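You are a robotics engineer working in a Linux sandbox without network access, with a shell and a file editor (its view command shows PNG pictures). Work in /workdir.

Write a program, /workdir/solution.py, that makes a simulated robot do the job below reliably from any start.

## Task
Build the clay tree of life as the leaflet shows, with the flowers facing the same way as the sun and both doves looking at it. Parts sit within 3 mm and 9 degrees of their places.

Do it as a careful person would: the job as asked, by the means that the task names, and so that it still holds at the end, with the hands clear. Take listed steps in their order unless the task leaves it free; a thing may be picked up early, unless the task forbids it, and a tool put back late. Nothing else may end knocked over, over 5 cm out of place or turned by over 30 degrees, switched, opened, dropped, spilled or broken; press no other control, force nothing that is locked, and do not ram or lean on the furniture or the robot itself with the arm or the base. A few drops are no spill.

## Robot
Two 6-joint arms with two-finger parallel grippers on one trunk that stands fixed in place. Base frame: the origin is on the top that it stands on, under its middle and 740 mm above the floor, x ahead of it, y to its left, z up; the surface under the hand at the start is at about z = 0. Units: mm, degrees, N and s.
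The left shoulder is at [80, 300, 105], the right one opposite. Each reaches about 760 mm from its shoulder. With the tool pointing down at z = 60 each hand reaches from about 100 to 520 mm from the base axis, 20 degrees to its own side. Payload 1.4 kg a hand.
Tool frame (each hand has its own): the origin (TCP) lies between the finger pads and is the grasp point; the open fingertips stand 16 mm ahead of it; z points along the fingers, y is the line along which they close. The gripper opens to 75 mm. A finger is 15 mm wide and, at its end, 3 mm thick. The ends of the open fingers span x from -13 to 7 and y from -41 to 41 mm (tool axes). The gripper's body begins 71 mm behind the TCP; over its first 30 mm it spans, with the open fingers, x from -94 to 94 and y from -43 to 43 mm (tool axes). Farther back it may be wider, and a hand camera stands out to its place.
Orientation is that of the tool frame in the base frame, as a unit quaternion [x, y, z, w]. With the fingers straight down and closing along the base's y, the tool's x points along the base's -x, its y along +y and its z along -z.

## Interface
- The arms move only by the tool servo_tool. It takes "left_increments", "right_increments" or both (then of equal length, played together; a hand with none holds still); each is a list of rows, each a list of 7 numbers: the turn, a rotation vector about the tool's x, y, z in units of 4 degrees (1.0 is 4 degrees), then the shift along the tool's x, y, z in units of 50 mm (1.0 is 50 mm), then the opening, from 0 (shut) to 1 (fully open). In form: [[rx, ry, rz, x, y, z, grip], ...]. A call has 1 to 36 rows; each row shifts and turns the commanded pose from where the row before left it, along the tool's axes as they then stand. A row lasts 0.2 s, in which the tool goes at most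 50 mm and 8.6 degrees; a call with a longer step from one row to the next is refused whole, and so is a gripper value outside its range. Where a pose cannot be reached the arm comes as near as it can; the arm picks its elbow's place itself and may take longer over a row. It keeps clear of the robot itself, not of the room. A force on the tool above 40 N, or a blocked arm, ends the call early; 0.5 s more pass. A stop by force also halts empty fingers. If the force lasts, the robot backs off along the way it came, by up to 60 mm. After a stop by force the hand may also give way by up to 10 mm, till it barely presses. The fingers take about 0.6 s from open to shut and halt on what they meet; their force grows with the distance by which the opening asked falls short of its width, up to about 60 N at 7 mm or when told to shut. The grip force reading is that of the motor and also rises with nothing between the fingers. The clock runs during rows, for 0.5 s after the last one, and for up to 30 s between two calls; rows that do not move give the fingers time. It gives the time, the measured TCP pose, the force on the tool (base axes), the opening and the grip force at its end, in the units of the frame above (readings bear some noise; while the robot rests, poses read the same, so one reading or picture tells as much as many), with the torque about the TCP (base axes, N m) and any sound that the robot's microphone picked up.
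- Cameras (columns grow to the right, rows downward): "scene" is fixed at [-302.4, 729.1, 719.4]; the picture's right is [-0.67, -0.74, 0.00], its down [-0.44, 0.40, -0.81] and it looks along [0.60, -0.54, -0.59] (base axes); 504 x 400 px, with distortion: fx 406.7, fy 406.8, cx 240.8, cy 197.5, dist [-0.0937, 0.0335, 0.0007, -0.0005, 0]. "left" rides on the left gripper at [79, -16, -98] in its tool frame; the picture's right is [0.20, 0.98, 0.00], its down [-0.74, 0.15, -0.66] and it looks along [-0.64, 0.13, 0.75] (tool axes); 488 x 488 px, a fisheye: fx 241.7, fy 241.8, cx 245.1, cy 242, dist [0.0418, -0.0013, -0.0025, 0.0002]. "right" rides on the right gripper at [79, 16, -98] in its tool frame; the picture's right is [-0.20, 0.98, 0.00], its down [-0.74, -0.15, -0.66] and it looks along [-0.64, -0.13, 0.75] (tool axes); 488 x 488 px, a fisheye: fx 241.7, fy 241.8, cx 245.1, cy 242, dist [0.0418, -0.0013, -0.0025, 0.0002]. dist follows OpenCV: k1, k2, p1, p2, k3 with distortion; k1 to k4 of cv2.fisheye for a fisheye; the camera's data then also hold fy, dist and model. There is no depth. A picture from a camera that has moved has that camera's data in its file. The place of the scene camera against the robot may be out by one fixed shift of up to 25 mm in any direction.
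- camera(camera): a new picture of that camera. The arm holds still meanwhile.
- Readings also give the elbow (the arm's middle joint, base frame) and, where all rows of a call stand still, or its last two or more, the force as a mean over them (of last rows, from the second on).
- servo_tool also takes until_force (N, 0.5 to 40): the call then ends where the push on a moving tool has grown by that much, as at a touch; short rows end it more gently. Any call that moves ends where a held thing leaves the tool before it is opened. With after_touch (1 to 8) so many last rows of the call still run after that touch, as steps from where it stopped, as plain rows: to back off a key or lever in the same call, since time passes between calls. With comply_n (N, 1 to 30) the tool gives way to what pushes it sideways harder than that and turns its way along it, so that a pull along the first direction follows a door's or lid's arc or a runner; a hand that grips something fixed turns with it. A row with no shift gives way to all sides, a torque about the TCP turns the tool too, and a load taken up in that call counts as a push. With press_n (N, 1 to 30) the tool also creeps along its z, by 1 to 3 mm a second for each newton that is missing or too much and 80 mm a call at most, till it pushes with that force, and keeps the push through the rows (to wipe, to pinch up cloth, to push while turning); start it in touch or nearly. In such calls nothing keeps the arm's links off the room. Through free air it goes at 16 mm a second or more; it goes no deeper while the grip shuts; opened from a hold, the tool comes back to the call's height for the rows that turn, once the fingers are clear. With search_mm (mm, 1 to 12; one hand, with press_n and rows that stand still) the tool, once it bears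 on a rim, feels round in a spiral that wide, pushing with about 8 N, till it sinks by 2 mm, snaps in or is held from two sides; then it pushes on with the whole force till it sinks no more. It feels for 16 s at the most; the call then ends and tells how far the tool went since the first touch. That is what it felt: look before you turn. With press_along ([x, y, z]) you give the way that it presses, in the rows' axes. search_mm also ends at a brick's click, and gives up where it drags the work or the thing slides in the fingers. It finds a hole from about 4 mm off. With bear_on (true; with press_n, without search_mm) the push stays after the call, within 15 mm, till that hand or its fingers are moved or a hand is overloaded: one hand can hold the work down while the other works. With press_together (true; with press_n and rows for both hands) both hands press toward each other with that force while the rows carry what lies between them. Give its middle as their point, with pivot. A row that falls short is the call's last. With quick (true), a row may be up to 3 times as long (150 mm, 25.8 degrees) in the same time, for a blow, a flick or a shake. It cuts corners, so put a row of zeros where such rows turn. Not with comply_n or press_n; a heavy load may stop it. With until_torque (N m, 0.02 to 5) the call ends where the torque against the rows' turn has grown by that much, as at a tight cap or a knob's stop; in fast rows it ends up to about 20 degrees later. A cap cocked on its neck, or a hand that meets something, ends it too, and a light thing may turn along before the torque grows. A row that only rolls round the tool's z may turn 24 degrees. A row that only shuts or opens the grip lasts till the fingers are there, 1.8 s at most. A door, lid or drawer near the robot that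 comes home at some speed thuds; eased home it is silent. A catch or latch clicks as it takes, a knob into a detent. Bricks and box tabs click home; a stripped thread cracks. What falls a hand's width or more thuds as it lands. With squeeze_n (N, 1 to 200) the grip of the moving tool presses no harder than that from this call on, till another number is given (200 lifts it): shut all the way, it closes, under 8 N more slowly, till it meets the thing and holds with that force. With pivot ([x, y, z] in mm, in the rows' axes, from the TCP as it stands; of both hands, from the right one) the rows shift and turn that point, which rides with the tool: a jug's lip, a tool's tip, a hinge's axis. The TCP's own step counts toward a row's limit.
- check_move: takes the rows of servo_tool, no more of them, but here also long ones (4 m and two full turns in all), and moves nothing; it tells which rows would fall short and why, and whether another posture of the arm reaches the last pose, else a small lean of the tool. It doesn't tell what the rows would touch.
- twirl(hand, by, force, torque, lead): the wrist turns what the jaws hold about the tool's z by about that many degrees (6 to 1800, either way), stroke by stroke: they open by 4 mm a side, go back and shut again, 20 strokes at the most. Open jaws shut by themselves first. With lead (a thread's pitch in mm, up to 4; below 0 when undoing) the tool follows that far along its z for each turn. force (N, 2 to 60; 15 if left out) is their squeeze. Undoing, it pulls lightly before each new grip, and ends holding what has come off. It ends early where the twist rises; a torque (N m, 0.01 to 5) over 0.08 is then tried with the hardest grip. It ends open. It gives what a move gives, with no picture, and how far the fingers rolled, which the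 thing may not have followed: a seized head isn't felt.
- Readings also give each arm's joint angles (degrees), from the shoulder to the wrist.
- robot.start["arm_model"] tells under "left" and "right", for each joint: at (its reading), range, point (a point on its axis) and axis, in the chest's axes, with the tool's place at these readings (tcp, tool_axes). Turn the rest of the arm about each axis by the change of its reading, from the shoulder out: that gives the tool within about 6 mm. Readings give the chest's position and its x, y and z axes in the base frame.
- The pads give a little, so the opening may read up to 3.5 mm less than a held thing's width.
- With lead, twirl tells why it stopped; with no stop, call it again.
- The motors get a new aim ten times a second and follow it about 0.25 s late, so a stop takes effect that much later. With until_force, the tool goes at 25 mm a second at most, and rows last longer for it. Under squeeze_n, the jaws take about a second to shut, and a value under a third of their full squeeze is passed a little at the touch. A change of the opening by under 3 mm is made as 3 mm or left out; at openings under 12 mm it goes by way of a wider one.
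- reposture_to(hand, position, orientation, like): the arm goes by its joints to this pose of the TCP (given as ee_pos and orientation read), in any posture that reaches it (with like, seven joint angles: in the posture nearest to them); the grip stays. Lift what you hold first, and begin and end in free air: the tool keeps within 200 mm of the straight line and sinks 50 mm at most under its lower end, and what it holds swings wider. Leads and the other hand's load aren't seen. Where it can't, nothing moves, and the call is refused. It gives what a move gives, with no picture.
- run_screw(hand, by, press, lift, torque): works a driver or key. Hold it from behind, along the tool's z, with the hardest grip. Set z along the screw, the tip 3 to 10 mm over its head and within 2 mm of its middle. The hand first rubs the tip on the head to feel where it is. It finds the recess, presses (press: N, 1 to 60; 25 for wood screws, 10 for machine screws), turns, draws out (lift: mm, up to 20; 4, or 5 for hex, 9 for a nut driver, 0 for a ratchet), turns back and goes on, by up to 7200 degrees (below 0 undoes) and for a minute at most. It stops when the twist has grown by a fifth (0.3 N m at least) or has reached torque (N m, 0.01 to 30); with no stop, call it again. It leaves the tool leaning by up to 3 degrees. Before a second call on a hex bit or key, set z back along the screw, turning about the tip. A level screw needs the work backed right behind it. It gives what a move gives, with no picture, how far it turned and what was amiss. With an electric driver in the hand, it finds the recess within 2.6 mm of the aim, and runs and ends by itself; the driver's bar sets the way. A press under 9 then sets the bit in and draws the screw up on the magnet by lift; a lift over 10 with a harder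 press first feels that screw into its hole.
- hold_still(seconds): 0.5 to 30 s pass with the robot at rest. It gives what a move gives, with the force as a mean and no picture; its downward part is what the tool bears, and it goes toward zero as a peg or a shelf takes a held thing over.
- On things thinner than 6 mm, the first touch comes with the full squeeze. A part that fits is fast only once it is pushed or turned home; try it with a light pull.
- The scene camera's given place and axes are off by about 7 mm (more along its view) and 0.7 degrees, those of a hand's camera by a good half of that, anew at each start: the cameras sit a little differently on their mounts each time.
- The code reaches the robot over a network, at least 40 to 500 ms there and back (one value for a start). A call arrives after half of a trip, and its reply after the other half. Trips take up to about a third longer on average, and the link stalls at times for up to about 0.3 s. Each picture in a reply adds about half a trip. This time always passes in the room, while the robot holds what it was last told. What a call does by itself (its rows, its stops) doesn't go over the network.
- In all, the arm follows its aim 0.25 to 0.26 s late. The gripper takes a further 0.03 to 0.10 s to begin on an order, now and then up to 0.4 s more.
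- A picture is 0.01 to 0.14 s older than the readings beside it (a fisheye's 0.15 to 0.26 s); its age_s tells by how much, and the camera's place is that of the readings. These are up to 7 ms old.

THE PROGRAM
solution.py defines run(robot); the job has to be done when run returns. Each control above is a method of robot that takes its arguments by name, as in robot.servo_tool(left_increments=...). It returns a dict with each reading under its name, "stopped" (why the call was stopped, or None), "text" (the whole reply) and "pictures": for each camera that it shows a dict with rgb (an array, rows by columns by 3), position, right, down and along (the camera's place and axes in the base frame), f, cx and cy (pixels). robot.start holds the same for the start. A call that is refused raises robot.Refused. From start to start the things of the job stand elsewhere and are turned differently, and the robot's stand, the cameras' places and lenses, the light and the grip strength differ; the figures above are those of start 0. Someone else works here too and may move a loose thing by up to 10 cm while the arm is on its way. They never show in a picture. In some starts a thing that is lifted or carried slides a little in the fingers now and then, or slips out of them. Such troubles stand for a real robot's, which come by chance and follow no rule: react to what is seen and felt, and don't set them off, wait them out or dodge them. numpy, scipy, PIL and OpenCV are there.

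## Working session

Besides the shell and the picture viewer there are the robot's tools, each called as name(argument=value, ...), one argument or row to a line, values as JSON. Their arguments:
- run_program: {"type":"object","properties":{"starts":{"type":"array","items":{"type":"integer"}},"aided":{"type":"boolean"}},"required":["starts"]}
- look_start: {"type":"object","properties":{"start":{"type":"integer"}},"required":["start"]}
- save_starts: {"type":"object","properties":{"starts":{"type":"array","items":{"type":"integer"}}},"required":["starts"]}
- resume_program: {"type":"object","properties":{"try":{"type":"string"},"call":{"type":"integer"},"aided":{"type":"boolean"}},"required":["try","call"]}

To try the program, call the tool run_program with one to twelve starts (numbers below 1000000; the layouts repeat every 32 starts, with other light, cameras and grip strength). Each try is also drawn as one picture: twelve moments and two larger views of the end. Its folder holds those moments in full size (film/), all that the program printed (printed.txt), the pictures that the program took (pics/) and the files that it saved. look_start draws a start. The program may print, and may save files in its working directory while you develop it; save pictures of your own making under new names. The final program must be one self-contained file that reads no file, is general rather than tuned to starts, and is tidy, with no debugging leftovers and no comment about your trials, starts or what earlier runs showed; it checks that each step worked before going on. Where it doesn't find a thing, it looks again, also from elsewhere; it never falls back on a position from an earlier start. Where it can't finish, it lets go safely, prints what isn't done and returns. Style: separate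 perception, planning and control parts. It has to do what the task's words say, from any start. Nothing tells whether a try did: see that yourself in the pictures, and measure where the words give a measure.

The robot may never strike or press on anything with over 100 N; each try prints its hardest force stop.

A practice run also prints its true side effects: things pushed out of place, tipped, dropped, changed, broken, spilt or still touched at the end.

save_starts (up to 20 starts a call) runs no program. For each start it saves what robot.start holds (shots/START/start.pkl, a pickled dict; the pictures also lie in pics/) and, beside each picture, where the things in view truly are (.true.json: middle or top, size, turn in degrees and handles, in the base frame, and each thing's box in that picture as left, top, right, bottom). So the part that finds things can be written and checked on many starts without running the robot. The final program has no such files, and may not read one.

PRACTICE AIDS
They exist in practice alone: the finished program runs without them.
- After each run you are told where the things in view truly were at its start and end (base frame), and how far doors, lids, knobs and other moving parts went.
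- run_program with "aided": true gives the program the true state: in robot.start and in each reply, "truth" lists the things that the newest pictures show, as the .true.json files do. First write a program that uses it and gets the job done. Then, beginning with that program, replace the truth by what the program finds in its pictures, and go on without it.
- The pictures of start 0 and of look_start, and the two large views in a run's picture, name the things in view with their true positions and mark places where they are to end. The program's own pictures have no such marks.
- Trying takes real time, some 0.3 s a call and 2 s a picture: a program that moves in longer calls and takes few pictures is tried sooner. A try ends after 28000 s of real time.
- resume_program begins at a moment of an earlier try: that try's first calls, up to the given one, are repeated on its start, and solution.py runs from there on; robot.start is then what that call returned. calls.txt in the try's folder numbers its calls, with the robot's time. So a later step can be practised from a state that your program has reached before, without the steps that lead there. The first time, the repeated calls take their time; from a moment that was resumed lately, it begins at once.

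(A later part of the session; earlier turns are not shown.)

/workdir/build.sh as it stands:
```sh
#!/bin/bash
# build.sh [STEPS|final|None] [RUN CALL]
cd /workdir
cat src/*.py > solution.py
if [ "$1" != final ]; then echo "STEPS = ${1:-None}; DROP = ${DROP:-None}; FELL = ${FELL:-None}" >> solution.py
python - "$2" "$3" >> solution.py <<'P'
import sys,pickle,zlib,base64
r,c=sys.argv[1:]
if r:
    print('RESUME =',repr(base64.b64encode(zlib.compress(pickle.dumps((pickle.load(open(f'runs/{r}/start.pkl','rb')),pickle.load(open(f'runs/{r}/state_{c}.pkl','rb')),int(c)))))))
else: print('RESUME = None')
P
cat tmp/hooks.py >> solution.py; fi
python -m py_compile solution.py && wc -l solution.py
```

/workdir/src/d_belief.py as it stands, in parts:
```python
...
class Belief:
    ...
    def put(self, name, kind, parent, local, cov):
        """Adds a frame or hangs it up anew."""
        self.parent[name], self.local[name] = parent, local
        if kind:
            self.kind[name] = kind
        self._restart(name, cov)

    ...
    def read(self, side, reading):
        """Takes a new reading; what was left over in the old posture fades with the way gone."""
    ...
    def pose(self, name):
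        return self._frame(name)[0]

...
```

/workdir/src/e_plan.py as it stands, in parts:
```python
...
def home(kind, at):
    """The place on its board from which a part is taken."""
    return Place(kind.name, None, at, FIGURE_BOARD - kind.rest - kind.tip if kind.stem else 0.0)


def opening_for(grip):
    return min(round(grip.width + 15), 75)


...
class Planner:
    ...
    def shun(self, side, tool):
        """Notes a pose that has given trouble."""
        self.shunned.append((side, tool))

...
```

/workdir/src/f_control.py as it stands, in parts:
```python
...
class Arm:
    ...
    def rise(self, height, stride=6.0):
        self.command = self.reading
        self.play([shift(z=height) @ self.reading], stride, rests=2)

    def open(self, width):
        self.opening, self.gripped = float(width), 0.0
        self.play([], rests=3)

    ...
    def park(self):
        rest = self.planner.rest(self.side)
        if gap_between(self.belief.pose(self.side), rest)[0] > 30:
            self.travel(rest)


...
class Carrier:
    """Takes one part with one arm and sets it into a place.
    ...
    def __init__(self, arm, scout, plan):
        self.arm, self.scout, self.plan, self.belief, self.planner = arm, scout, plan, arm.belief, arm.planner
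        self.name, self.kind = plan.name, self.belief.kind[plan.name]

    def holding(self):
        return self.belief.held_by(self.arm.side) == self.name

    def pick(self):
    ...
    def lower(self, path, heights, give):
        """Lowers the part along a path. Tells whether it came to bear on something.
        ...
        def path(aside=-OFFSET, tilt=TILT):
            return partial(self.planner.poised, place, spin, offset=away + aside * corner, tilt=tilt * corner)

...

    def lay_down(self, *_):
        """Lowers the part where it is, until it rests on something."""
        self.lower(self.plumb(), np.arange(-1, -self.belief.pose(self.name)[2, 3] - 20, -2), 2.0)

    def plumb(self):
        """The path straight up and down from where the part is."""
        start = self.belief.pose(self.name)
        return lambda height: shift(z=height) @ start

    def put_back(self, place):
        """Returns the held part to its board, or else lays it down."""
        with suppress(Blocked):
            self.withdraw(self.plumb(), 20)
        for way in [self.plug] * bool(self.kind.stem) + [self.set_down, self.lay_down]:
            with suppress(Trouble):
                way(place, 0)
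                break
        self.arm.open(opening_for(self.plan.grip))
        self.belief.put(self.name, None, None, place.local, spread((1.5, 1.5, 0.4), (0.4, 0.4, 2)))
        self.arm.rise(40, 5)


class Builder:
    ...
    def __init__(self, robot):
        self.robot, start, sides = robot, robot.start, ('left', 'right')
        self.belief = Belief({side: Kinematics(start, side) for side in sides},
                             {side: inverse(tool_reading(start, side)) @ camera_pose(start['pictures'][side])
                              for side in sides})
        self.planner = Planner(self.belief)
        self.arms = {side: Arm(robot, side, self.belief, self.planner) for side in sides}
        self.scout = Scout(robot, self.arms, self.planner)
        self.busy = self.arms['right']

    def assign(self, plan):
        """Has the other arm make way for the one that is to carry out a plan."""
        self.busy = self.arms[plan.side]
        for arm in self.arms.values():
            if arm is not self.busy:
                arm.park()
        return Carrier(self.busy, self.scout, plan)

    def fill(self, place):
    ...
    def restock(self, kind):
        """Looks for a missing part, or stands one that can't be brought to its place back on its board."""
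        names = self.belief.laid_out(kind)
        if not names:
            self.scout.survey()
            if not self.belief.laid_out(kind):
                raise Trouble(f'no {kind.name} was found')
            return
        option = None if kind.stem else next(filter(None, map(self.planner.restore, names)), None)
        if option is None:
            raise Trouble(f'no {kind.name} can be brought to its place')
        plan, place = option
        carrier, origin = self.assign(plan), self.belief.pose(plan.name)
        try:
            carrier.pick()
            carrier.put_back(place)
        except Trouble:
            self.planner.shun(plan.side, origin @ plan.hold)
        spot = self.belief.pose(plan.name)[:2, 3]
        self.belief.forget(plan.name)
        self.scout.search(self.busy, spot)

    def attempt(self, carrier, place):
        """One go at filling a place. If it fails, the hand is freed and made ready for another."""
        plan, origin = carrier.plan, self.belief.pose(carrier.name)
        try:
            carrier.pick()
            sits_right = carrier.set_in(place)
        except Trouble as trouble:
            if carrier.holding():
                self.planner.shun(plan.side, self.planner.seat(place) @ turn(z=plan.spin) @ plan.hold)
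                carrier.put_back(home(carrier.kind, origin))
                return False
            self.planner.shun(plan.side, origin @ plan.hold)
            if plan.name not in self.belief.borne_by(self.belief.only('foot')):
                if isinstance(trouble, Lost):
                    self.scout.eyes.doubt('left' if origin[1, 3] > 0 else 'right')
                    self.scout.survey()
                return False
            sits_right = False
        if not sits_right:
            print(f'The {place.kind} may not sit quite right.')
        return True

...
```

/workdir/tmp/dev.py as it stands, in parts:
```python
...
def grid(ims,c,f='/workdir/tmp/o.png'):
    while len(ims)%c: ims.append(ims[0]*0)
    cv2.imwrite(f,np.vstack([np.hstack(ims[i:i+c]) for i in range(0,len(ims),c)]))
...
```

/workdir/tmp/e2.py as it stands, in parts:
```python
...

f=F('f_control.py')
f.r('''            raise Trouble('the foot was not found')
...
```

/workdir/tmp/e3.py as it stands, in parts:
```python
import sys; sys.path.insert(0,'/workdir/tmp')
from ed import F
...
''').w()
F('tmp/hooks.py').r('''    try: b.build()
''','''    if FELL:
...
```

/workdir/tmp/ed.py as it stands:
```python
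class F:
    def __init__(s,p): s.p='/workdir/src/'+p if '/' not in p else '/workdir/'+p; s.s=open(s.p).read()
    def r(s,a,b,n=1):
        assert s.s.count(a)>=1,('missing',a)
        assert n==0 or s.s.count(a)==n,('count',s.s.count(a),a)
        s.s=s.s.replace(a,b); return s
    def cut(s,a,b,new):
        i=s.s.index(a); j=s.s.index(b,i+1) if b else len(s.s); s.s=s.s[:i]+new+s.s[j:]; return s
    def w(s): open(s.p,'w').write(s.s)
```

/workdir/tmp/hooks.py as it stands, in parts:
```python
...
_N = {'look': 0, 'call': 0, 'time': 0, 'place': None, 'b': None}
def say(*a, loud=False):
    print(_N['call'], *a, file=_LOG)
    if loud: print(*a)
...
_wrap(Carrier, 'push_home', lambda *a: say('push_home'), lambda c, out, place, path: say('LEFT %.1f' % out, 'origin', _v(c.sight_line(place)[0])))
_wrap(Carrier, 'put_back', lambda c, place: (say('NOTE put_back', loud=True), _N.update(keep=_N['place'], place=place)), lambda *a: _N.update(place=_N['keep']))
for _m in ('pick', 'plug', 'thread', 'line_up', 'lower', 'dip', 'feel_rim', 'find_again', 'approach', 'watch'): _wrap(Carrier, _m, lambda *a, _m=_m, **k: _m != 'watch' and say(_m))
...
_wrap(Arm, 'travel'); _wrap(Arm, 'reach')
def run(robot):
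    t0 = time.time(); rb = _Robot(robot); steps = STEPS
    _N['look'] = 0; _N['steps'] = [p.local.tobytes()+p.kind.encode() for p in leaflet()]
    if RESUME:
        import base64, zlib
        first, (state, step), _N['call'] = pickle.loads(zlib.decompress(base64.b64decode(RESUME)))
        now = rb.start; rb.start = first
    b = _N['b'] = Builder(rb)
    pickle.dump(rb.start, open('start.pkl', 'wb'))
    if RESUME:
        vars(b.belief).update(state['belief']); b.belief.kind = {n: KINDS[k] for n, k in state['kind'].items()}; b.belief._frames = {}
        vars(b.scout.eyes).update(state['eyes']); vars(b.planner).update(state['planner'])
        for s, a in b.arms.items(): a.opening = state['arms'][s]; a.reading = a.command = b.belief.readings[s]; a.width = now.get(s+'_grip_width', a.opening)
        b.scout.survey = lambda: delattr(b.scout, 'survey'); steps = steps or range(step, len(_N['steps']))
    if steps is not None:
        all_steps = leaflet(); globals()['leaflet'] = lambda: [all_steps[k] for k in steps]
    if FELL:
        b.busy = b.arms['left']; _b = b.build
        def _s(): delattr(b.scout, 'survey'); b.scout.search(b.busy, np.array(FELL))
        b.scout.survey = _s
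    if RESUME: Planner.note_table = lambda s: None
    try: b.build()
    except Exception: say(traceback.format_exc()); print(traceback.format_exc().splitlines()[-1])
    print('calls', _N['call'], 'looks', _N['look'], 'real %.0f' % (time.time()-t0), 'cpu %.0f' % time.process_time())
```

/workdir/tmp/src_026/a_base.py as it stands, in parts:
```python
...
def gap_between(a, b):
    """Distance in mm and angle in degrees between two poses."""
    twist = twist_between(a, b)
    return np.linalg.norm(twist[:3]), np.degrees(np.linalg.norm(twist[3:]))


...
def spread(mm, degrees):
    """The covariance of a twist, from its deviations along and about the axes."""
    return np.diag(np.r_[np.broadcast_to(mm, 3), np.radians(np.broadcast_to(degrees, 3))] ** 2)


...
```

```bash
cd /workdir; grep -n -B25 -A12 "heard: thud" runs/020_start0/log.txt | cut -c1-190; grep -n -B12 -A6 "heard: thud" runs/021_start7/log.txt | cut -c1-190; grep -h "NOTE jolt" runs/02[2-6]_*/log.txt | awk '{print $0}' | python -c "
import sys,re
for l in sys.stdin:
    m=re.match(r'(\d+) NOTE jolt \[ *(-?\d+) +(-?\d+)\]',l)
    if m and abs(int(m[3]))>=5: print(l.strip()[:140])
" | head -70
```

```text
369-280    r 19 210.3,-33.0,178.9 lag 0.4,-0.3,-0.7 F 0,-1,-1 w 12.9 tip 1.0,2.1,26.3 lean -4.9,-5.3 yaw 0.5 
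370-281 look 60 r ca2:64/100 grbo1:80/90 tip -0.5,2.7,26.4 lean -4.5,-5.2 yaw 0.4 inhand 14.7,-2.5,69.3
371-281 line_up
372-282    r lag 1.4,0.5,-0.9 F 1,2,-0 w 12.7 tip -0.0,-0.0,6.1 lean -4.8,-4.3 yaw -0.3 
373-283    r lag -0.3,0.3,-0.1 F 1,1,2 w 12.7 tip 1.7,0.9,5.6 lean -4.8,-4.8 yaw -0.3 
374-284 look 61 r ca2:71/99 grbo1:81/90 tip 1.2,1.1,5.5 lean -4.7,-4.7 yaw -0.2 inhand 14.7,-2.4,69.2
375-284 lower
376-285    r lag -0.4,-0.1,0.3 F 1,1,0 w 12.7 tip 1.8,1.5,2.2 lean -4.9,-5.0 yaw -0.1 
377-286    r lag -0.4,-0.2,-0.0 F 1,2,1 w 12.7 tip 1.9,1.4,-0.0 lean -5.0,-4.9 yaw -0.1 
378-287    r lag 0.4,0.1,0.7 F 1,2,-0 w 12.7 tip 1.1,1.4,-1.9 lean -5.0,-5.0 yaw 0.0 
379-288    r lag 0.5,0.3,0.4 F 0,1,1 w 12.7 tip 0.9,1.1,-2.8 lean -4.9,-5.0 yaw -0.0 
380-289    r lag 0.5,0.6,0.5 F 2,1,0 w 12.7 tip 0.9,0.9,-4.1 lean -4.9,-5.0 yaw -0.0 
381-290    r lag 0.4,0.8,0.6 F 0,2,0 w 12.7 tip 1.0,0.6,-5.4 lean -4.9,-5.0 yaw -0.0 
382-291    r lag -1.0,-0.9,-0.2 F -2,-2,-1 w 12.7 tip 2.0,1.7,-5.9 lean -0.8,-0.5 yaw -0.2 
383-291 push_home
384-292    r lag -0.4,-0.5,-1.2 F -0,0,0 w 12.7 tip 0.9,1.7,-6.3 lean -0.4,-0.4 yaw -0.1 
385-293    r lag -0.3,0.0,-1.4 F 1,0,-0 w 12.7 tip 0.8,1.4,-7.5 lean -0.4,-0.2 yaw -0.1 
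386-294    r lag -0.6,0.5,-0.8 F 0,0,-1 w 12.7 tip 1.0,0.8,-9.2 lean -0.3,-0.2 yaw -0.1 
387-295    r lag 0.2,0.6,-0.9 F -0,-0,0 w 12.7 tip 0.1,0.5,-10.9 lean -0.2,-0.0 yaw -0.1 
388-296    r lag -0.1,0.4,-1.2 F -0,-0,0 w 12.7 tip 0.3,0.7,-12.3 lean -0.2,-0.0 yaw -0.1 
389-297    r lag -0.3,0.5,-1.3 F 0,1,1 w 12.7 tip 0.4,0.6,-13.5 lean -0.1,-0.1 yaw -0.2 
390-298    r lag 0.1,1.0,-1.3 F 1,2,3 w 12.7 tip -0.0,0.1,-14.8 lean -0.1,-0.1 yaw -0.2 
391-299    r lag 0.3,0.8,-2.1 F 0,-0,4 w 12.7 tip -0.3,0.1,-15.4 lean -0.1,0.1 yaw -0.1 
392-300    r lag -0.3,0.2,-0.4 F 0,0,2 w 12.7 tip 0.5,0.1,-15.1 lean -0.2,-0.1 yaw -0.3 
393-300 release
394:301 REPLY None ["right joints allow a turn about the tool's z of: [130.0, -120.0]", 'heard: thud']
395-301    r 0 216.3,-28.8,137.6 lag -0.4,0.2,-0.1 F -1,-1,0 w 28.8 tip 0.7,0.1,-15.4 lean -0.2,-0.1 yaw 0.0 
396-302    r 1 216.1,-27.9,168.0 lag 0.0,-0.9,-0.3 F -1,-1,-2 w 28.8 
397-303 look 62 r absent ['candle 2'] grbo1:80/89 
398-303 PLACED candle 2 [0. 0. 0.] [0. 0. 0.] holder [ 0.  -0.1  0. ]
399-303 FILL bead [ 0.   0.  60.2] time 682.0
400-303 PLAN bead 1 left [ 0  0 20] yaw -75 pitch -25 spin -105 score -0.93
401-305    r 45 339.0,-494.7,200.7 lag -0.3,-0.4,-1.1 F -2,1,-2 w 28.8 
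402-305 pick
403-306    l 23 231.8,417.2,78.8 lag -0.2,0.7,-0.6 F 1,-0,0 w 54.3 
404-307 look 63 l be1:78/100 fo1:49/66 
405-308    l 1 231.7,417.8,57.5 lag 0.1,0.5,0.5 F -1,-0,1 w 54.3 
406-309 look 64 l be1:80/100 fo1:46/57 
721-696 NOTE put_back
722-697 REPLY None ["right hand out of reach, approached as far as the arm can: row 3 (row 3: the arm can't take that pose from this posture; short by 5.0 mm and 0.0 degrees)", "right joints
723-697    r 1 303.4,169.7,235.4 lag 0.0,0.0,0.0 F -1,-1,-1 w 12.2 
724-697 plug
725-697 approach
726-698 REPLY None ['right hand out of reach, approached as far as the arm can: row 7 (row 7: joint 3, 4 at its end (1 is at the shoulder); short by 5.0 mm and 0.0 degrees)', "right joints a
727-698    r 31 381.5,107.1,211.8 lag 0.0,0.0,0.0 F 2,2,2 w 12.2 
728-698 TROUBLE in travel the arm was stopped
729-698 approach
730-699 REPLY None ['right hand out of reach, approached as far as the arm can: row 3 (row 3: joint 3, 4 at its end (1 is at the shoulder); short by 6.0 mm and 0.0 degrees)', "right joints a
731-699    r 27 401.6,87.1,200.1 lag 0.0,0.0,0.0 F 1,1,2 w 12.2 
732-699 TROUBLE in travel the arm was stopped
733:700 REPLY None ["right joints allow a turn about the tool's z of: [0.0, 0.0]", 'heard: thud']
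734-700    r 0 401.0,88.2,198.3 lag 0.6,-1.1,1.9 F 0,-0,-2 w 26.0 
735-701 REPLY None ["right hand out of reach, approached as far as the arm can: row 2 (row 2: the arm can't take that pose from this posture; short by 3.0 mm and 0.0 degrees)", "right joints
736-701    r 1 399.8,85.8,204.8 lag 0.0,0.0,0.0 F -0,-0,-2 w 26.0 
737-701 PLAN dove 2 right [ 0 -1 19] yaw 90 pitch 50 spin 0 score -3.64
738-701 pick
739-702    r 29 442.5,-228.8,80.9 lag -0.4,-1.7,3.1 F 2,1,1 w 26.0 
434 NOTE jolt [-1 -8] 0.66 yellow flower 2 0.1,1.1,-4.8,3.9,-0.1,-0.5
715 NOTE jolt [-1 -6] 0.53 dove 1 0.1,0.1,-3.1,-1.6,-0.1,-0.0
38 NOTE jolt [ 4 -6] 0.64 green bough 1 0.4,-1.1,-5.4,-0.4,-0.7,1.1
261 NOTE jolt [1 5] 0.54 candle 1 -3.2,-3.7,3.2,-3.9,3.6,0.3
39 NOTE jolt [ 4 -8] 0.56 green bough 1 0.2,-1.4,-6.7,-0.4,-0.3,1.6
564 NOTE jolt [  1 -14] 0.18 bead 2 -0.2,-0.1,-15.3,-1.1,-1.8,-0.3
219 NOTE jolt [ 0 -5] 0.60 pink flower 1 -0.1,-0.2,-2.5,0.4,-0.0,-0.2
561 NOTE jolt [-1 -8] 0.78 blue flower 2 -0.0,0.5,-3.5,2.4,-0.2,-0.2
732 NOTE jolt [-1 -7] 0.72 dove 2 0.0,-0.0,-4.4,-1.4,-0.1,0.5
599 NOTE jolt [ 1 -7] 0.72 bead 2 0.7,-0.4,-4.0,-0.8,-1.4,0.1
745 NOTE jolt [ 0 -7] 0.59 dove 1 0.1,0.4,-3.6,-0.4,-0.2,0.0
445 NOTE jolt [  4 -13] 0.45 teal bough 1 0.5,-0.8,-9.6,-2.7,-2.6,-1.1
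538 NOTE jolt [-1 -5] 0.83 blue flower 2 -0.1,0.1,-2.6,1.0,-0.1,-0.2
661 NOTE jolt [-1 -7] 0.82 dove 2 -0.0,0.0,-3.5,-0.2,-0.4,0.3
450 NOTE jolt [ -1 -12] 0.64 yellow flower 2 0.0,0.2,-5.8,1.8,-0.1,0.0
35 NOTE jolt [ 3 -7] 0.32 green bough 1 0.1,-4.4,-7.8,-1.2,0.0,3.8
```

```bash
cd /workdir; cat > tmp/e4.py <<'E'
import sys; sys.path.insert(0,'/workdir/tmp')
from ed import F
f=F('f_control.py')
f.r('''        self.name, self.kind = plan.name, self.belief.kind[plan.name]
''','''        self.name, self.kind, self.origin = plan.name, self.belief.kind[plan.name], self.belief.pose(plan.name)
''')
f.r('''    def put_back(self, place):
        """Returns the held part to its board, or else lays it down."""
        with''','''    def put_back(self, place=None):
        """Sets the held part on its board, where it came from unless told otherwise; or else lays it down."""
        place = place or home(self.kind, self.origin)
        with''')
f.r('''        self.busy = self.arms['right']
''','''        self.busy, self.carrier = self.arms['right'], None
''')
f.r('''        return Carrier(self.busy, self.scout, plan)
''','''        self.carrier = Carrier(self.busy, self.scout, plan)
        return self.carrier
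''')
f.cut('''        carrier, origin = self.assign(plan), self.belief.pose(plan.name)
''','''        spot = ''','''        carrier = self.assign(plan)
        with suppress(Trouble):
            carrier.pick()
        if carrier.holding():
            carrier.put_back(place)
        if gap_between(self.belief.pose(plan.name), place.local)[0] > 10:
            self.planner.shun(plan.side, carrier.origin @ plan.hold)
''')
f.r("plan, origin = carrier.plan, self.belief.pose(carrier.name)","plan, origin = carrier.plan, carrier.origin")
f.r("carrier.put_back(home(carrier.kind, origin))","carrier.put_back()")
f.cut('''        for arm in self.arms.values():
            with suppress(Blocked):
                arm.park()
''','''

def run(''','''        finally:
            self.stand_down()

    def stand_down(self):
        """Sets down what is still held and takes the hands clear."""
        with suppress(Trouble, Slipped, self.robot.Refused):
            if self.carrier and self.carrier.holding():
                self.carrier.put_back()
        for arm in self.arms.values():
            with suppress(Trouble, Slipped, self.robot.Refused):
                arm.park()
''')
f.w()
F('tmp/hooks.py').r("lambda c, place: (say('NOTE put_back', loud=True), _N.update(keep=_N['place'], place=place))","lambda c, place=None: (say('NOTE put_back', loud=True), _N.update(keep=_N['place'], place=None))").w()
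E
python tmp/e4.py; sed -n '/def put_back/,/^class Builder/p' src/f_control.py
```

```text
    def put_back(self, place=None):
        """Sets the held part on its board, where it came from unless told otherwise; or else lays it down."""
        place = place or home(self.kind, self.origin)
        with suppress(Blocked):
            self.withdraw(self.plumb(), 20)
        for way in [self.plug] * bool(self.kind.stem) + [self.set_down, self.lay_down]:
            with suppress(Trouble):
                way(place, 0)
                break
        self.arm.open(opening_for(self.plan.grip))
        self.belief.put(self.name, None, None, place.local, spread((1.5, 1.5, 0.4), (0.4, 0.4, 2)))
        self.arm.rise(40, 5)


class Builder:
```

```bash
cd /workdir; cat > tmp/e5.py <<'E'
import sys; sys.path.insert(0,'/workdir/tmp')
from ed import F
f=F('f_control.py')
f.cut('''    def lay_down(self, *_):''','''    def plumb(self):''','''    def lay_down(self):
        """Lowers the part where it is, until it rests on something."""
        with suppress(Blocked):
            self.lower(self.plumb(), np.arange(-1, -self.belief.pose(self.name)[2, 3] - 20, -2), 2.0)

''')
f.cut('''        for way in [self.plug]''','''        self.arm.rise(40, 5)''','''        for way in [self.plug] * bool(self.kind.stem) + [self.set_down]:
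            with suppress(Trouble):
                way(place, 0)
                at = place.local
                break
        else:
            self.lay_down()
            at = self.belief.pose(self.name)
        self.arm.open(opening_for(self.plan.grip))
        self.belief.put(self.name, None, None, at, spread((1.5, 1.5, 0.4), (0.4, 0.4, 2)))
''')
f.r("if gap_between(self.belief.pose(plan.name), place.local)[0] > 10:","if max(gap_between(self.belief.pose(plan.name), place.local)) > 10:")
f.w()
E
python tmp/e5.py; DROP="(1,34)" ./build.sh "[0,7,8,13,14]"
```

```text
2356 solution.py
```

run_program(
  starts=[2,3,5,7],
)

```text
start 2: the program ran to its end; ended at 1005 s after 341 calls; force stops 0; side effects: none; picture: runs/033_start2/film.png
truly, at the start (base frame, mm): green bough middle [365.0, 369.0, 32.0], turned -91.0 degrees; teal bough middle [224.0, 301.0, 26.0], turned -91.0 degrees; sun crown middle [171.0, 444.0, 48.0], turned -91.0 degrees; orange bead middle [247.0, 485.0, 25.0], turned -91.0 degrees; orange bead middle [246.0, 413.0, 25.0], turned -91.0 degrees; candle middle [374.0, -179.0, 44.0], turned -91.0 degrees; candle middle [372.0, -323.0, 44.0], turned -91.0 degrees; pink flower middle [310.0, -322.0, 34.0], turned -91.0 degrees; pink flower middle [188.0, -176.0, 34.0], turned -91.0 degrees; red clay apple middle [312.0, -178.0, 31.0], turned -91.0 degrees; red clay apple middle [186.0, -319.0, 31.0], turned -91.0 degrees; yellow flower middle [249.0, -249.0, 34.0], turned -91.0 degrees; yellow flower middle [250.0, -177.0, 34.0], turned -91.0 degrees; blue flower middle [187.0, -247.0, 34.0], turned -91.0 degrees; blue flower middle [311.0, -250.0, 34.0], turned -91.0 degrees; white dove middle [373.0, -251.0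, 32.0], turned -91.0 degrees
truly, at the end (base frame, mm): green bough middle [224.0, 97.0, 57.0], turned -86.0 degrees; teal bough middle [306.0, 241.0, 22.0], turned -92.0 degrees; sun crown middle [171.0, 444.0, 48.0], turned -91.0 degrees; orange bead middle [247.0, 485.0, 25.0], turned -91.0 degrees; orange bead middle [224.0, 97.0, 76.0], turned -172.0 degrees; candle middle [374.0, -179.0, 44.0], turned -91.0 degrees; candle middle [372.0, -323.0, 44.0], turned -91.0 degrees; pink flower middle [310.0, -322.0, 34.0], turned -91.0 degrees; pink flower middle [188.0, -176.0, 34.0], turned -91.0 degrees; red clay apple middle [312.0, -178.0, 31.0], turned -91.0 degrees; red clay apple middle [186.0, -319.0, 31.0], turned -91.0 degrees; yellow flower middle [249.0, -249.0, 34.0], turned -91.0 degrees; yellow flower middle [250.0, -177.0, 34.0], turned -91.0 degrees; blue flower middle [187.0, -247.0, 34.0], turned -91.0 degrees; blue flower middle [311.0, -250.0, 34.0], turned -91.0 degrees; white dove middle [373.0, -251.0, 32.0], turned -91.0 degrees
NOTE dropped at [278.1, 87.4, 226.3] True
NOTE dropped at [295.6, 303.0, 220.8] True
NOTE dropped at [268.6, 253.0, 221.6] False
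TROUBLE in fill no teal bough was found
Stopped, since no teal bough was found. Not done: teal bough, bead, crown
calls 341 looks 110 real 706 cpu 189

start 3: the program ran to its end; ended at 847 s after 392 calls; force stops 0; side effects: none; picture: runs/033_start3/film.png
truly, at the start (base frame, mm): green bough middle [359.0, 389.0, 32.0], turned -88.0 degrees; teal bough middle [222.0, 313.0, 26.0], turned -88.0 degrees; sun crown middle [161.0, 453.0, 48.0], turned -88.0 degrees; orange bead middle [234.0, 499.0, 25.0], turned -88.0 degrees; orange bead middle [237.0, 427.0, 25.0], turned -88.0 degrees; candle middle [387.0, -193.0, 44.0], turned -96.0 degrees; candle middle [371.0, -336.0, 44.0], turned -96.0 degrees; pink flower middle [309.0, -330.0, 34.0], turned -96.0 degrees; pink flower middle [202.0, -173.0, 34.0], turned -96.0 degrees; red clay apple middle [325.0, -186.0, 31.0], turned -96.0 degrees; red clay apple middle [186.0, -316.0, 31.0], turned -96.0 degrees; yellow flower middle [256.0, -251.0, 34.0], turned -96.0 degrees; yellow flower middle [263.0, -180.0, 34.0], turned -96.0 degrees; blue flower middle [194.0, -244.0, 34.0], turned -96.0 degrees; blue flower middle [317.0, -258.0, 34.0], turned -96.0 degrees; white dove middle [379.0, -265.0, 32.0], turned -96.0 degrees
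truly, at the end (base frame, mm): green bough middle [220.0, 90.0, 57.0], turned -89.0 degrees; teal bough middle [220.0, 89.0, 109.0], turned -90.0 degrees; sun crown middle [220.0, 90.0, 189.0], turned -90.0 degrees; orange bead middle [220.0, 90.0, 134.0], turned -87.0 degrees; orange bead middle [220.0, 89.0, 76.0], turned -122.0 degrees; candle middle [387.0, -193.0, 44.0], turned -96.0 degrees; candle middle [371.0, -336.0, 44.0], turned -96.0 degrees; pink flower middle [309.0, -330.0, 34.0], turned -96.0 degrees; pink flower middle [202.0, -173.0, 34.0], turned -96.0 degrees; red clay apple middle [325.0, -186.0, 31.0], turned -96.0 degrees; red clay apple middle [186.0, -316.0, 31.0], turned -96.0 degrees; yellow flower middle [256.0, -251.0, 34.0], turned -96.0 degrees; yellow flower middle [263.0, -180.0, 34.0], turned -96.0 degrees; blue flower middle [194.0, -244.0, 34.0], turned -96.0 degrees; blue flower middle [317.0, -258.0, 34.0], turned -96.0 degrees; white dove middle [379.0, -265.0, 32.0], turned -96.0 degrees
NOTE dropped at [336.2, 140.3, 219.9] True
NOTE dropped at [243.1, 427.8, 224.1] True
NOTE dropped at [251.7, 369.0, 111.2] False
NOTE dropped at [301.9, 380.3, 213.3] True
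NOTE dropped at [163.3, 457.9, 202.6] True
calls 392 looks 116 real 731 cpu 206

start 5: the program ran to its end; ended at 793 s after 297 calls; force stops 0; side effects: none; picture: runs/033_start5/film.png
truly, at the start (base frame, mm): green bough middle [356.0, 376.0, 32.0], turned -93.0 degrees; teal bough middle [213.0, 313.0, 26.0], turned -93.0 degrees; sun crown middle [165.0, 457.0, 48.0], turned -93.0 degrees; orange bead middle [242.0, 497.0, 25.0], turned -93.0 degrees; orange bead middle [238.0, 425.0, 25.0], turned -93.0 degrees; candle middle [399.0, -209.0, 44.0], turned -102.0 degrees; candle middle [369.0, -349.0, 44.0], turned -102.0 degrees; pink flower middle [309.0, -336.0, 34.0], turned -102.0 degrees; pink flower middle [217.0, -170.0, 34.0], turned -102.0 degrees; red clay apple middle [339.0, -196.0, 31.0], turned -102.0 degrees; red clay apple middle [187.0, -311.0, 31.0], turned -102.0 degrees; yellow flower middle [263.0, -253.0, 34.0], turned -102.0 degrees; yellow flower middle [278.0, -183.0, 34.0], turned -102.0 degrees; blue flower middle [202.0, -240.0, 34.0], turned -102.0 degrees; blue flower middle [324.0, -266.0, 34.0], turned -102.0 degrees; white dove middle [384.0, -279.0, 32.0], turned -102.0 degrees
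truly, at the end (base frame, mm): green bough middle [220.0, 90.0, 57.0], turned 90.0 degrees; teal bough middle [220.0, 90.0, 109.0], turned -90.0 degrees; sun crown middle [165.0, 457.0, 48.0], turned -93.0 degrees; orange bead middle [221.0, 89.0, 76.0], turned 131.0 degrees; orange bead middle [272.0, 183.0, 18.0], turned 172.0 degrees; candle middle [399.0, -209.0, 44.0], turned -102.0 degrees; candle middle [369.0, -349.0, 44.0], turned -102.0 degrees; pink flower middle [309.0, -336.0, 34.0], turned -102.0 degrees; pink flower middle [217.0, -170.0, 34.0], turned -102.0 degrees; red clay apple middle [339.0, -196.0, 31.0], turned -102.0 degrees; red clay apple middle [187.0, -311.0, 31.0], turned -102.0 degrees; yellow flower middle [263.0, -253.0, 34.0], turned -102.0 degrees; yellow flower middle [278.0, -183.0, 34.0], turned -102.0 degrees; blue flower middle [202.0, -240.0, 34.0], turned -102.0 degrees; blue flower middle [324.0, -266.0, 34.0], turned -102.0 degrees; white dove middle [384.0, -279.0, 32.0], turned -102.0 degrees
NOTE dropped at [296.2, 381.7, 147.6] False
NOTE dropped at [299.8, 262.6, 218.4] True
NOTE dropped at [244.5, 355.3, 215.8] True
NOTE dropped at [278.3, 219.9, 212.9] True
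NOTE restore bead 1
TROUBLE in fill no bead can be brought to its place
Stopped, since no bead can be brought to its place. Not done: bead, crown
calls 297 looks 89 real 625 cpu 183

start 7: the program ran to its end; ended at 1252 s after 496 calls; force stops 0; side effects: none; picture: runs/033_start7/film.png
truly, at the start (base frame, mm): green bough middle [401.0, 416.0, 32.0], turned -96.0 degrees; teal bough middle [255.0, 360.0, 26.0], turned -96.0 degrees; sun crown middle [214.0, 507.0, 48.0], turned -96.0 degrees; orange bead middle [293.0, 542.0, 25.0], turned -96.0 degrees; orange bead middle [286.0, 471.0, 25.0], turned -96.0 degrees; candle middle [446.0, -151.0, 44.0], turned -89.0 degrees; candle middle [449.0, -295.0, 44.0], turned -89.0 degrees; pink flower middle [387.0, -297.0, 34.0], turned -89.0 degrees; pink flower middle [260.0, -156.0, 34.0], turned -89.0 degrees; red clay apple middle [384.0, -153.0, 31.0], turned -89.0 degrees; red clay apple middle [263.0, -300.0, 31.0], turned -89.0 degrees; yellow flower middle [323.0, -226.0, 34.0], turned -89.0 degrees; yellow flower middle [322.0, -154.0, 34.0], turned -89.0 degrees; blue flower middle [261.0, -228.0, 34.0], turned -89.0 degrees; blue flower middle [385.0, -225.0, 34.0], turned -89.0 degrees; white dove middle [447.0, -223.0, 32.0], turned -89.0 degrees
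truly, at the end (base frame, mm): green bough middle [269.0, 135.0, 57.0], turned 91.0 degrees; teal bough middle [268.0, 135.0, 109.0], turned -89.0 degrees; sun crown middle [269.0, 135.0, 189.0], turned -89.0 degrees; orange bead middle [269.0, 135.0, 134.0], turned -95.0 degrees; orange bead middle [269.0, 135.0, 76.0], turned 179.0 degrees; candle middle [446.0, -151.0, 44.0], turned -89.0 degrees; candle middle [449.0, -295.0, 44.0], turned -89.0 degrees; pink flower middle [387.0, -297.0, 34.0], turned -89.0 degrees; pink flower middle [260.0, -156.0, 34.0], turned -89.0 degrees; red clay apple middle [384.0, -153.0, 31.0], turned -89.0 degrees; red clay apple middle [263.0, -300.0, 31.0], turned -89.0 degrees; yellow flower middle [323.0, -226.0, 34.0], turned -89.0 degrees; yellow flower middle [322.0, -154.0, 34.0], turned -89.0 degrees; blue flower middle [261.0, -228.0, 34.0], turned -89.0 degrees; blue flower middle [385.0, -225.0, 34.0], turned -89.0 degrees; white dove middle [447.0, -223.0, 32.0], turned -89.0 degrees
NOTE dropped at [462.5, 391.2, 173.4] True
NOTE dropped at [287.4, 470.8, 205.6] True
NOTE dropped at [293.1, 414.7, 134.8] False
NOTE dropped at [327.5, 519.0, 153.8] True
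NOTE dropped at [212.9, 514.2, 206.1] True
calls 496 looks 142 real 955 cpu 236
```

```bash
cd /workdir; grep -n "found\|NOTE\|TROUBLE\|forget" runs/033_start2/log.txt | tail -20; python - <<'E'
exec(open('tmp/dev.py').read())
import re
L=open('runs/033_start2/log.txt').read().split('\n')
k=max(i for i,l in enumerate(L) if 'NOTE dropped' in l)
ls=[int(re.match(r'\d+ look (\d+) l',l)[1]) for l in L[k:] if re.match(r'\d+ look (\d+) l',l)][:6]
print(ls); grid([cv2.resize(cv2.imread(f'runs/033_start2/looks/{i:03d}.jpg'),None,fx=.6,fy=.6) for i in ls],3)
E
```

```text
30:13 found candle 2 [ 364.7 -186.7    5. ] 0 lean 0 0.92 1.00
33:15 found pink flower 2 [ 178.1 -177.9   22. ] -5 lean 0 0.94 0.99
34:15 found blue flower 2 [ 175.5 -250.6   22. ] -3 lean 0 0.96 0.93
35:15 found apple 2 [ 173.2 -321.9   22. ] 0 lean 0 0.98 1.00
78:36 NOTE dropped at [278.1, 87.4, 226.3] True
79:39 forget green bough 1
82:40 NOTE search
93:50 found green bough 1 [264.8 141.6  16.4] 25 lean 16 0.85 0.95
192:117 NOTE jolt [0 0] 0.82 teal bough 1 1.6,0.5,-0.0,0.1,0.0,2.4
206:128 NOTE dropped at [295.6, 303.0, 220.8] True
207:131 forget bead 2
210:132 NOTE search
213:134 found bead 2 [312.1 338.   10.1] 0 lean 0 0.89 0.97
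255:154 NOTE jolt [ -6 -12] 0.20 bead 2 -0.0,0.0,0.0,0.0,-0.0,-0.0
262:159 NOTE jolt [-5 -6] 0.15 bead 2 1.4,-3.3,-13.2,-4.5,-0.4,0.2 foot 1 -0.7,3.9,-0.2,0.4,0.2,0.1
268:164 NOTE jolt [ 0 -6] 0.37 bead 2 -0.4,-3.0,-4.6,2.3,1.8,-0.4 foot 1 2.7,1.8,0.3,-0.1,-0.1,3.0
326:209 NOTE dropped at [268.6, 253.0, 221.6] False
327:212 forget teal bough 1
329:213 NOTE search
473:340 TROUBLE in fill no teal bough was found
[65, 66, 67, 68, 69, 70]
```

View /workdir/tmp/o.png

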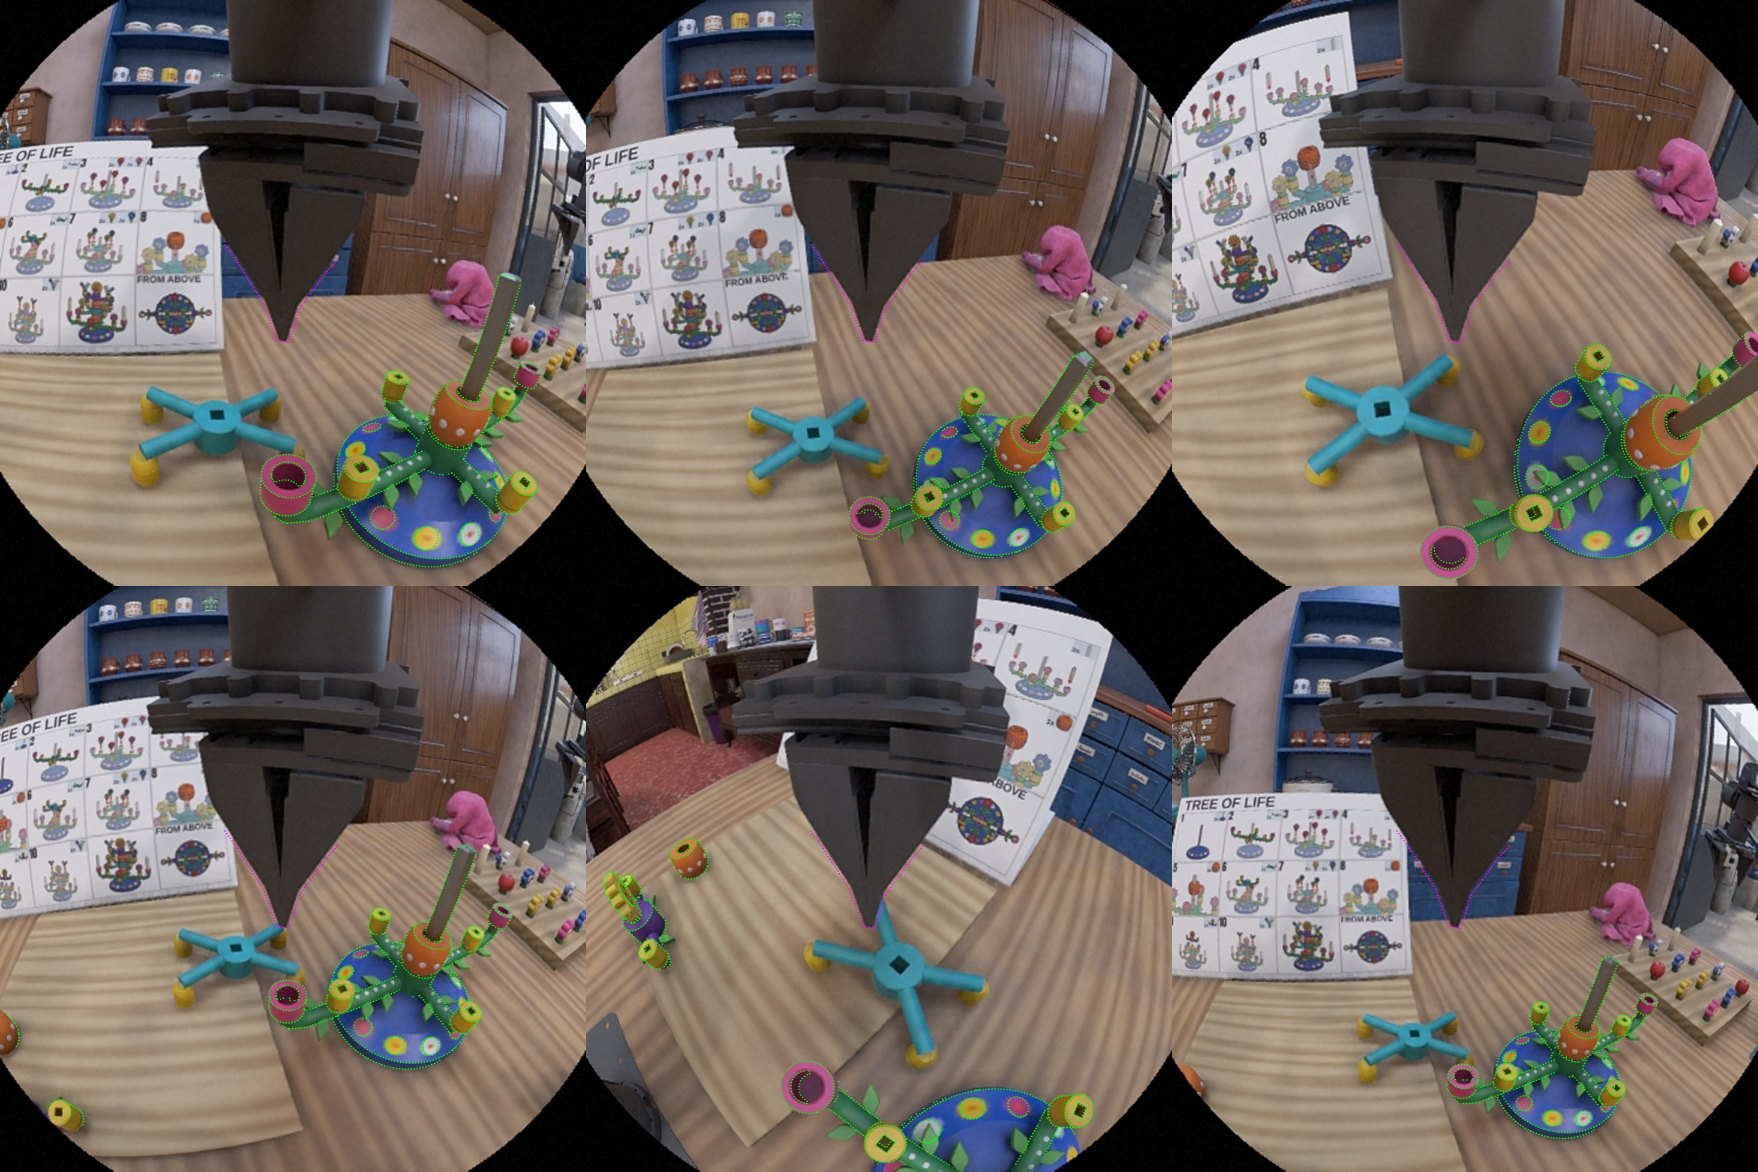

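```bash
cd /workdir; sed -n '213,292p' runs/033_start2/log.txt | grep -v "^[0-9]* \(pink\|blue\|apple\|dove\|candle\|yellow\|green b\|teal b\|foot\|crown 1\|bead [12]\)" | cut -c1-200
```

```text
134 found bead 2 [312.1 338.   10.1] 0 lean 0 0.89 0.97
135    l 7 279.3,368.9,121.8 lag -0.4,-1.2,-0.0 F -0,-1,-0 w 0.0 
136 look 44 l tebo1:87/93 cr1:83/94 be2:80/98  
137    l 9 292.7,301.6,168.6 lag -0.0,0.9,1.7 F -0,-0,-1 w 0.0 
138 look 45 l tebo1:87/95 grbo1:90/95 cr1:85/93 fo1:76/61 be2:85/99  
139    l 13 343.0,349.3,123.4 lag 1.6,-1.0,-1.4 F -1,-0,-1 w 0.0 
140 look 46 l tebo1:80/94 cr1:82/92 be2:81/98 be1:94/98  
140 survey
140 PLAN bead 2 left [ 0  0 20] yaw 105 pitch -25 spin -30 score -0.91
140 pick
141    l 13 310.6,340.1,76.9 lag 0.4,0.6,0.8 F 0,-0,0 w 53.8 
142 look 47 l fo1:80/82 be2:93/100  
143    l 1 312.8,341.7,59.2 lag -1.0,-0.8,-1.4 F 0,1,0 w 53.8 
144    l 1 311.0,341.3,56.4 lag 0.7,-0.4,1.2 F 1,0,0 w 53.8 
145 look 48 l be2:90/100 fo1:66/80  
146    l 1 312.3,340.6,38.0 lag -0.3,0.4,-0.3 F -0,-0,1 w 53.8 
147 look 49 l be2:74/99 fo1:55/70  
148    l 0 311.7,341.4,37.8 lag 0.1,0.5,0.0 F 0,0,1 w 38.5 
149 look 50 l le:91/87 tebo1:85/94 be2:60/100 cr1:93/99 fo1:58/75 grbo1:75/74  
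150    l 1 313.2,340.7,69.4 lag -1.5,0.7,0.5 F 0,1,-1 w 38.5 
151 look 51 l be2:79/99 fo1:75/77 inhand -10.7,0.2,27.0 
151 thread
151 approach
153    l 41 210.6,86.2,217.1 lag 0.0,1.8,-6.0 F 0,4,8 w 35.6 tip -0.2,-3.4,18.5 lean 0.1,1.1 yaw -30.2 
154 NOTE jolt [ -6 -12] 0.20 bead 2 -0.0,0.0,0.0,0.0,-0.0,-0.0
154 look 52 l fo1:83/71 tip -0.0,-2.6,18.3 lean -0.1,0.9 yaw -30.0 inhand -10.8,0.2,27.0 sd 4.8 
154 line_up
155    l lag 0.5,4.3,-4.7 F 2,2,10 w 35.6 tip -0.4,-5.7,9.5 lean -0.1,2.3 yaw -30.3 
156    l lag -0.1,3.8,-4.3 F 0,1,10 w 35.6 tip -0.0,-4.8,9.1 lean 0.2,1.7 yaw -30.4 
157    l lag 0.9,4.0,-3.4 F 1,2,11 w 35.6 tip -1.0,-4.9,8.3 lean 0.3,1.4 yaw -30.4 
158    l lag 0.7,3.0,-3.2 F 2,1,13 w 35.6 tip -0.6,-4.0,8.0 lean -0.1,1.7 yaw -30.2 
159 NOTE jolt [-5 -6] 0.15 bead 2 1.4,-3.3,-13.2,-4.5,-0.4,0.2 foot 1 -0.7,3.9,-0.2,0.4,0.2,0.1
159 look 53 l be2:69/92 fo1:81/75 tip -0.5,-11.0,-4.9 lean 0.6,6.8 yaw -30.7 inhand -13.8,-0.4,41.0 sd 2.6 
160    l lag -4.0,-2.7,10.6 F -0,-5,-1 w 35.6 tip 4.6,5.5,-5.5 lean -0.6,-3.7 yaw -29.3 
161    l lag -4.7,-5.9,5.9 F 0,-3,-2 w 35.6 tip 5.3,7.8,-0.7 lean -0.8,-2.5 yaw -29.5 
162    l lag -2.5,-4.3,3.5 F 2,-2,-2 w 35.6 tip 3.1,5.7,1.6 lean -0.8,-1.7 yaw -29.6 
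163    l lag -1.9,-3.6,1.9 F 2,2,-3 w 35.6 tip 2.5,4.7,3.2 lean -0.8,-1.4 yaw -29.7 
164 NOTE jolt [ 0 -6] 0.37 bead 2 -0.4,-3.0,-4.6,2.3,1.8,-0.4 foot 1 2.7,1.8,0.3,-0.1,-0.1,3.0
164 look 54 l be2:91/100 fo1:90/77 tip -1.1,0.1,-2.2 lean -0.8,-5.1 yaw -33.1 inhand -13.1,0.8,46.2 sd 2.6 
165    l lag 9.3,0.1,-1.1 F 0,-2,0 w 35.6 tip -11.7,0.1,6.4 lean 2.6,0.4 yaw -30.4 
166    l lag 3.2,1.2,-1.6 F 1,0,1 w 35.6 tip -4.0,-1.3,6.7 lean 0.8,0.3 yaw -30.4 
167    l lag -0.0,-0.0,-0.2 F 0,-1,1 w 35.6 tip 0.0,-0.1,5.3 lean 0.0,0.1 yaw -29.8 
168 look 55 l be2:91/100 fo1:83/77 tip -2.2,-0.1,5.2 lean -0.1,-0.8 yaw -30.5 inhand -13.2,0.7,45.9 sd 1.8 
168 lower
169    l lag -1.2,-0.7,0.8 F 1,0,1 w 35.6 tip 1.5,1.2,1.3 lean -0.1,-0.6 yaw -30.0 
170    l lag -0.2,-0.6,-0.1 F 1,-0,1 w 35.6 tip 0.6,0.5,-0.9 lean -0.2,0.0 yaw -29.9 
171    l lag 0.2,-0.3,0.3 F 1,0,1 w 35.6 tip 0.0,0.3,-3.3 lean -0.1,0.0 yaw -29.9 
172    l lag -0.1,-0.5,0.5 F 1,-0,0 w 35.6 tip 0.3,0.5,-5.4 lean -0.1,0.0 yaw -30.0 
173    l lag 0.0,-0.3,0.5 F 2,-0,-0 w 35.6 tip 0.2,0.3,-8.5 lean -0.1,0.0 yaw -30.0 
174 look 56 l be2:86/100 fo1:81/79 tip 0.1,0.8,-9.0 lean -0.3,-0.3 yaw -29.9 inhand -13.3,0.7,45.9 sd 1.5 
174 lower
175    l lag -0.2,-0.0,-0.2 F -1,0,0 w 35.6 tip 0.2,-0.0,-10.2 lean 0.1,-0.0 yaw -29.8 
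176    l lag 0.2,-0.5,-0.3 F 1,0,0 w 35.6 tip 0.1,0.4,-19.5 lean -0.2,0.1 yaw -29.9 
177    l lag 0.6,0.1,-0.4 F 0,-1,1 w 35.6 tip -0.3,-0.3,-28.7 lean -0.3,0.2 yaw -30.1 
178    l lag -0.1,0.6,-0.6 F 0,-0,-0 w 35.6 tip 0.3,-0.8,-37.8 lean -0.3,0.2 yaw -30.2 
179    l lag 0.3,0.8,-0.3 F 1,1,0 w 35.6 tip -0.0,-0.9,-47.4 lean -0.3,0.2 yaw -30.1 
180    l lag 0.5,1.1,0.4 F -0,0,0 w 35.6 tip -0.2,-1.3,-57.4 lean -0.3,0.2 yaw -30.1 
181 look 57 l absent ['crown 1'] be2:89/99 fo1:79/73 tip -0.2,-0.6,-57.9 lean -0.3,-0.1 yaw -30.2 inhand -13.4,0.7,45.9 sd 1.4 
181 lower
182    l lag -0.3,-0.2,-0.5 F -0,-0,-0 w 35.6 tip 0.6,0.2,-58.9 lean -0.3,-0.1 yaw -30.1 
183    l lag 0.1,0.5,-0.1 F 1,-0,0 w 35.6 tip -0.4,-0.4,-68.5 lean 0.4,-0.1 yaw -30.1 
184    l lag 0.3,1.0,0.0 F 1,0,1 w 35.6 tip -0.5,-1.0,-78.0 lean 0.3,-0.0 yaw -30.0 
```

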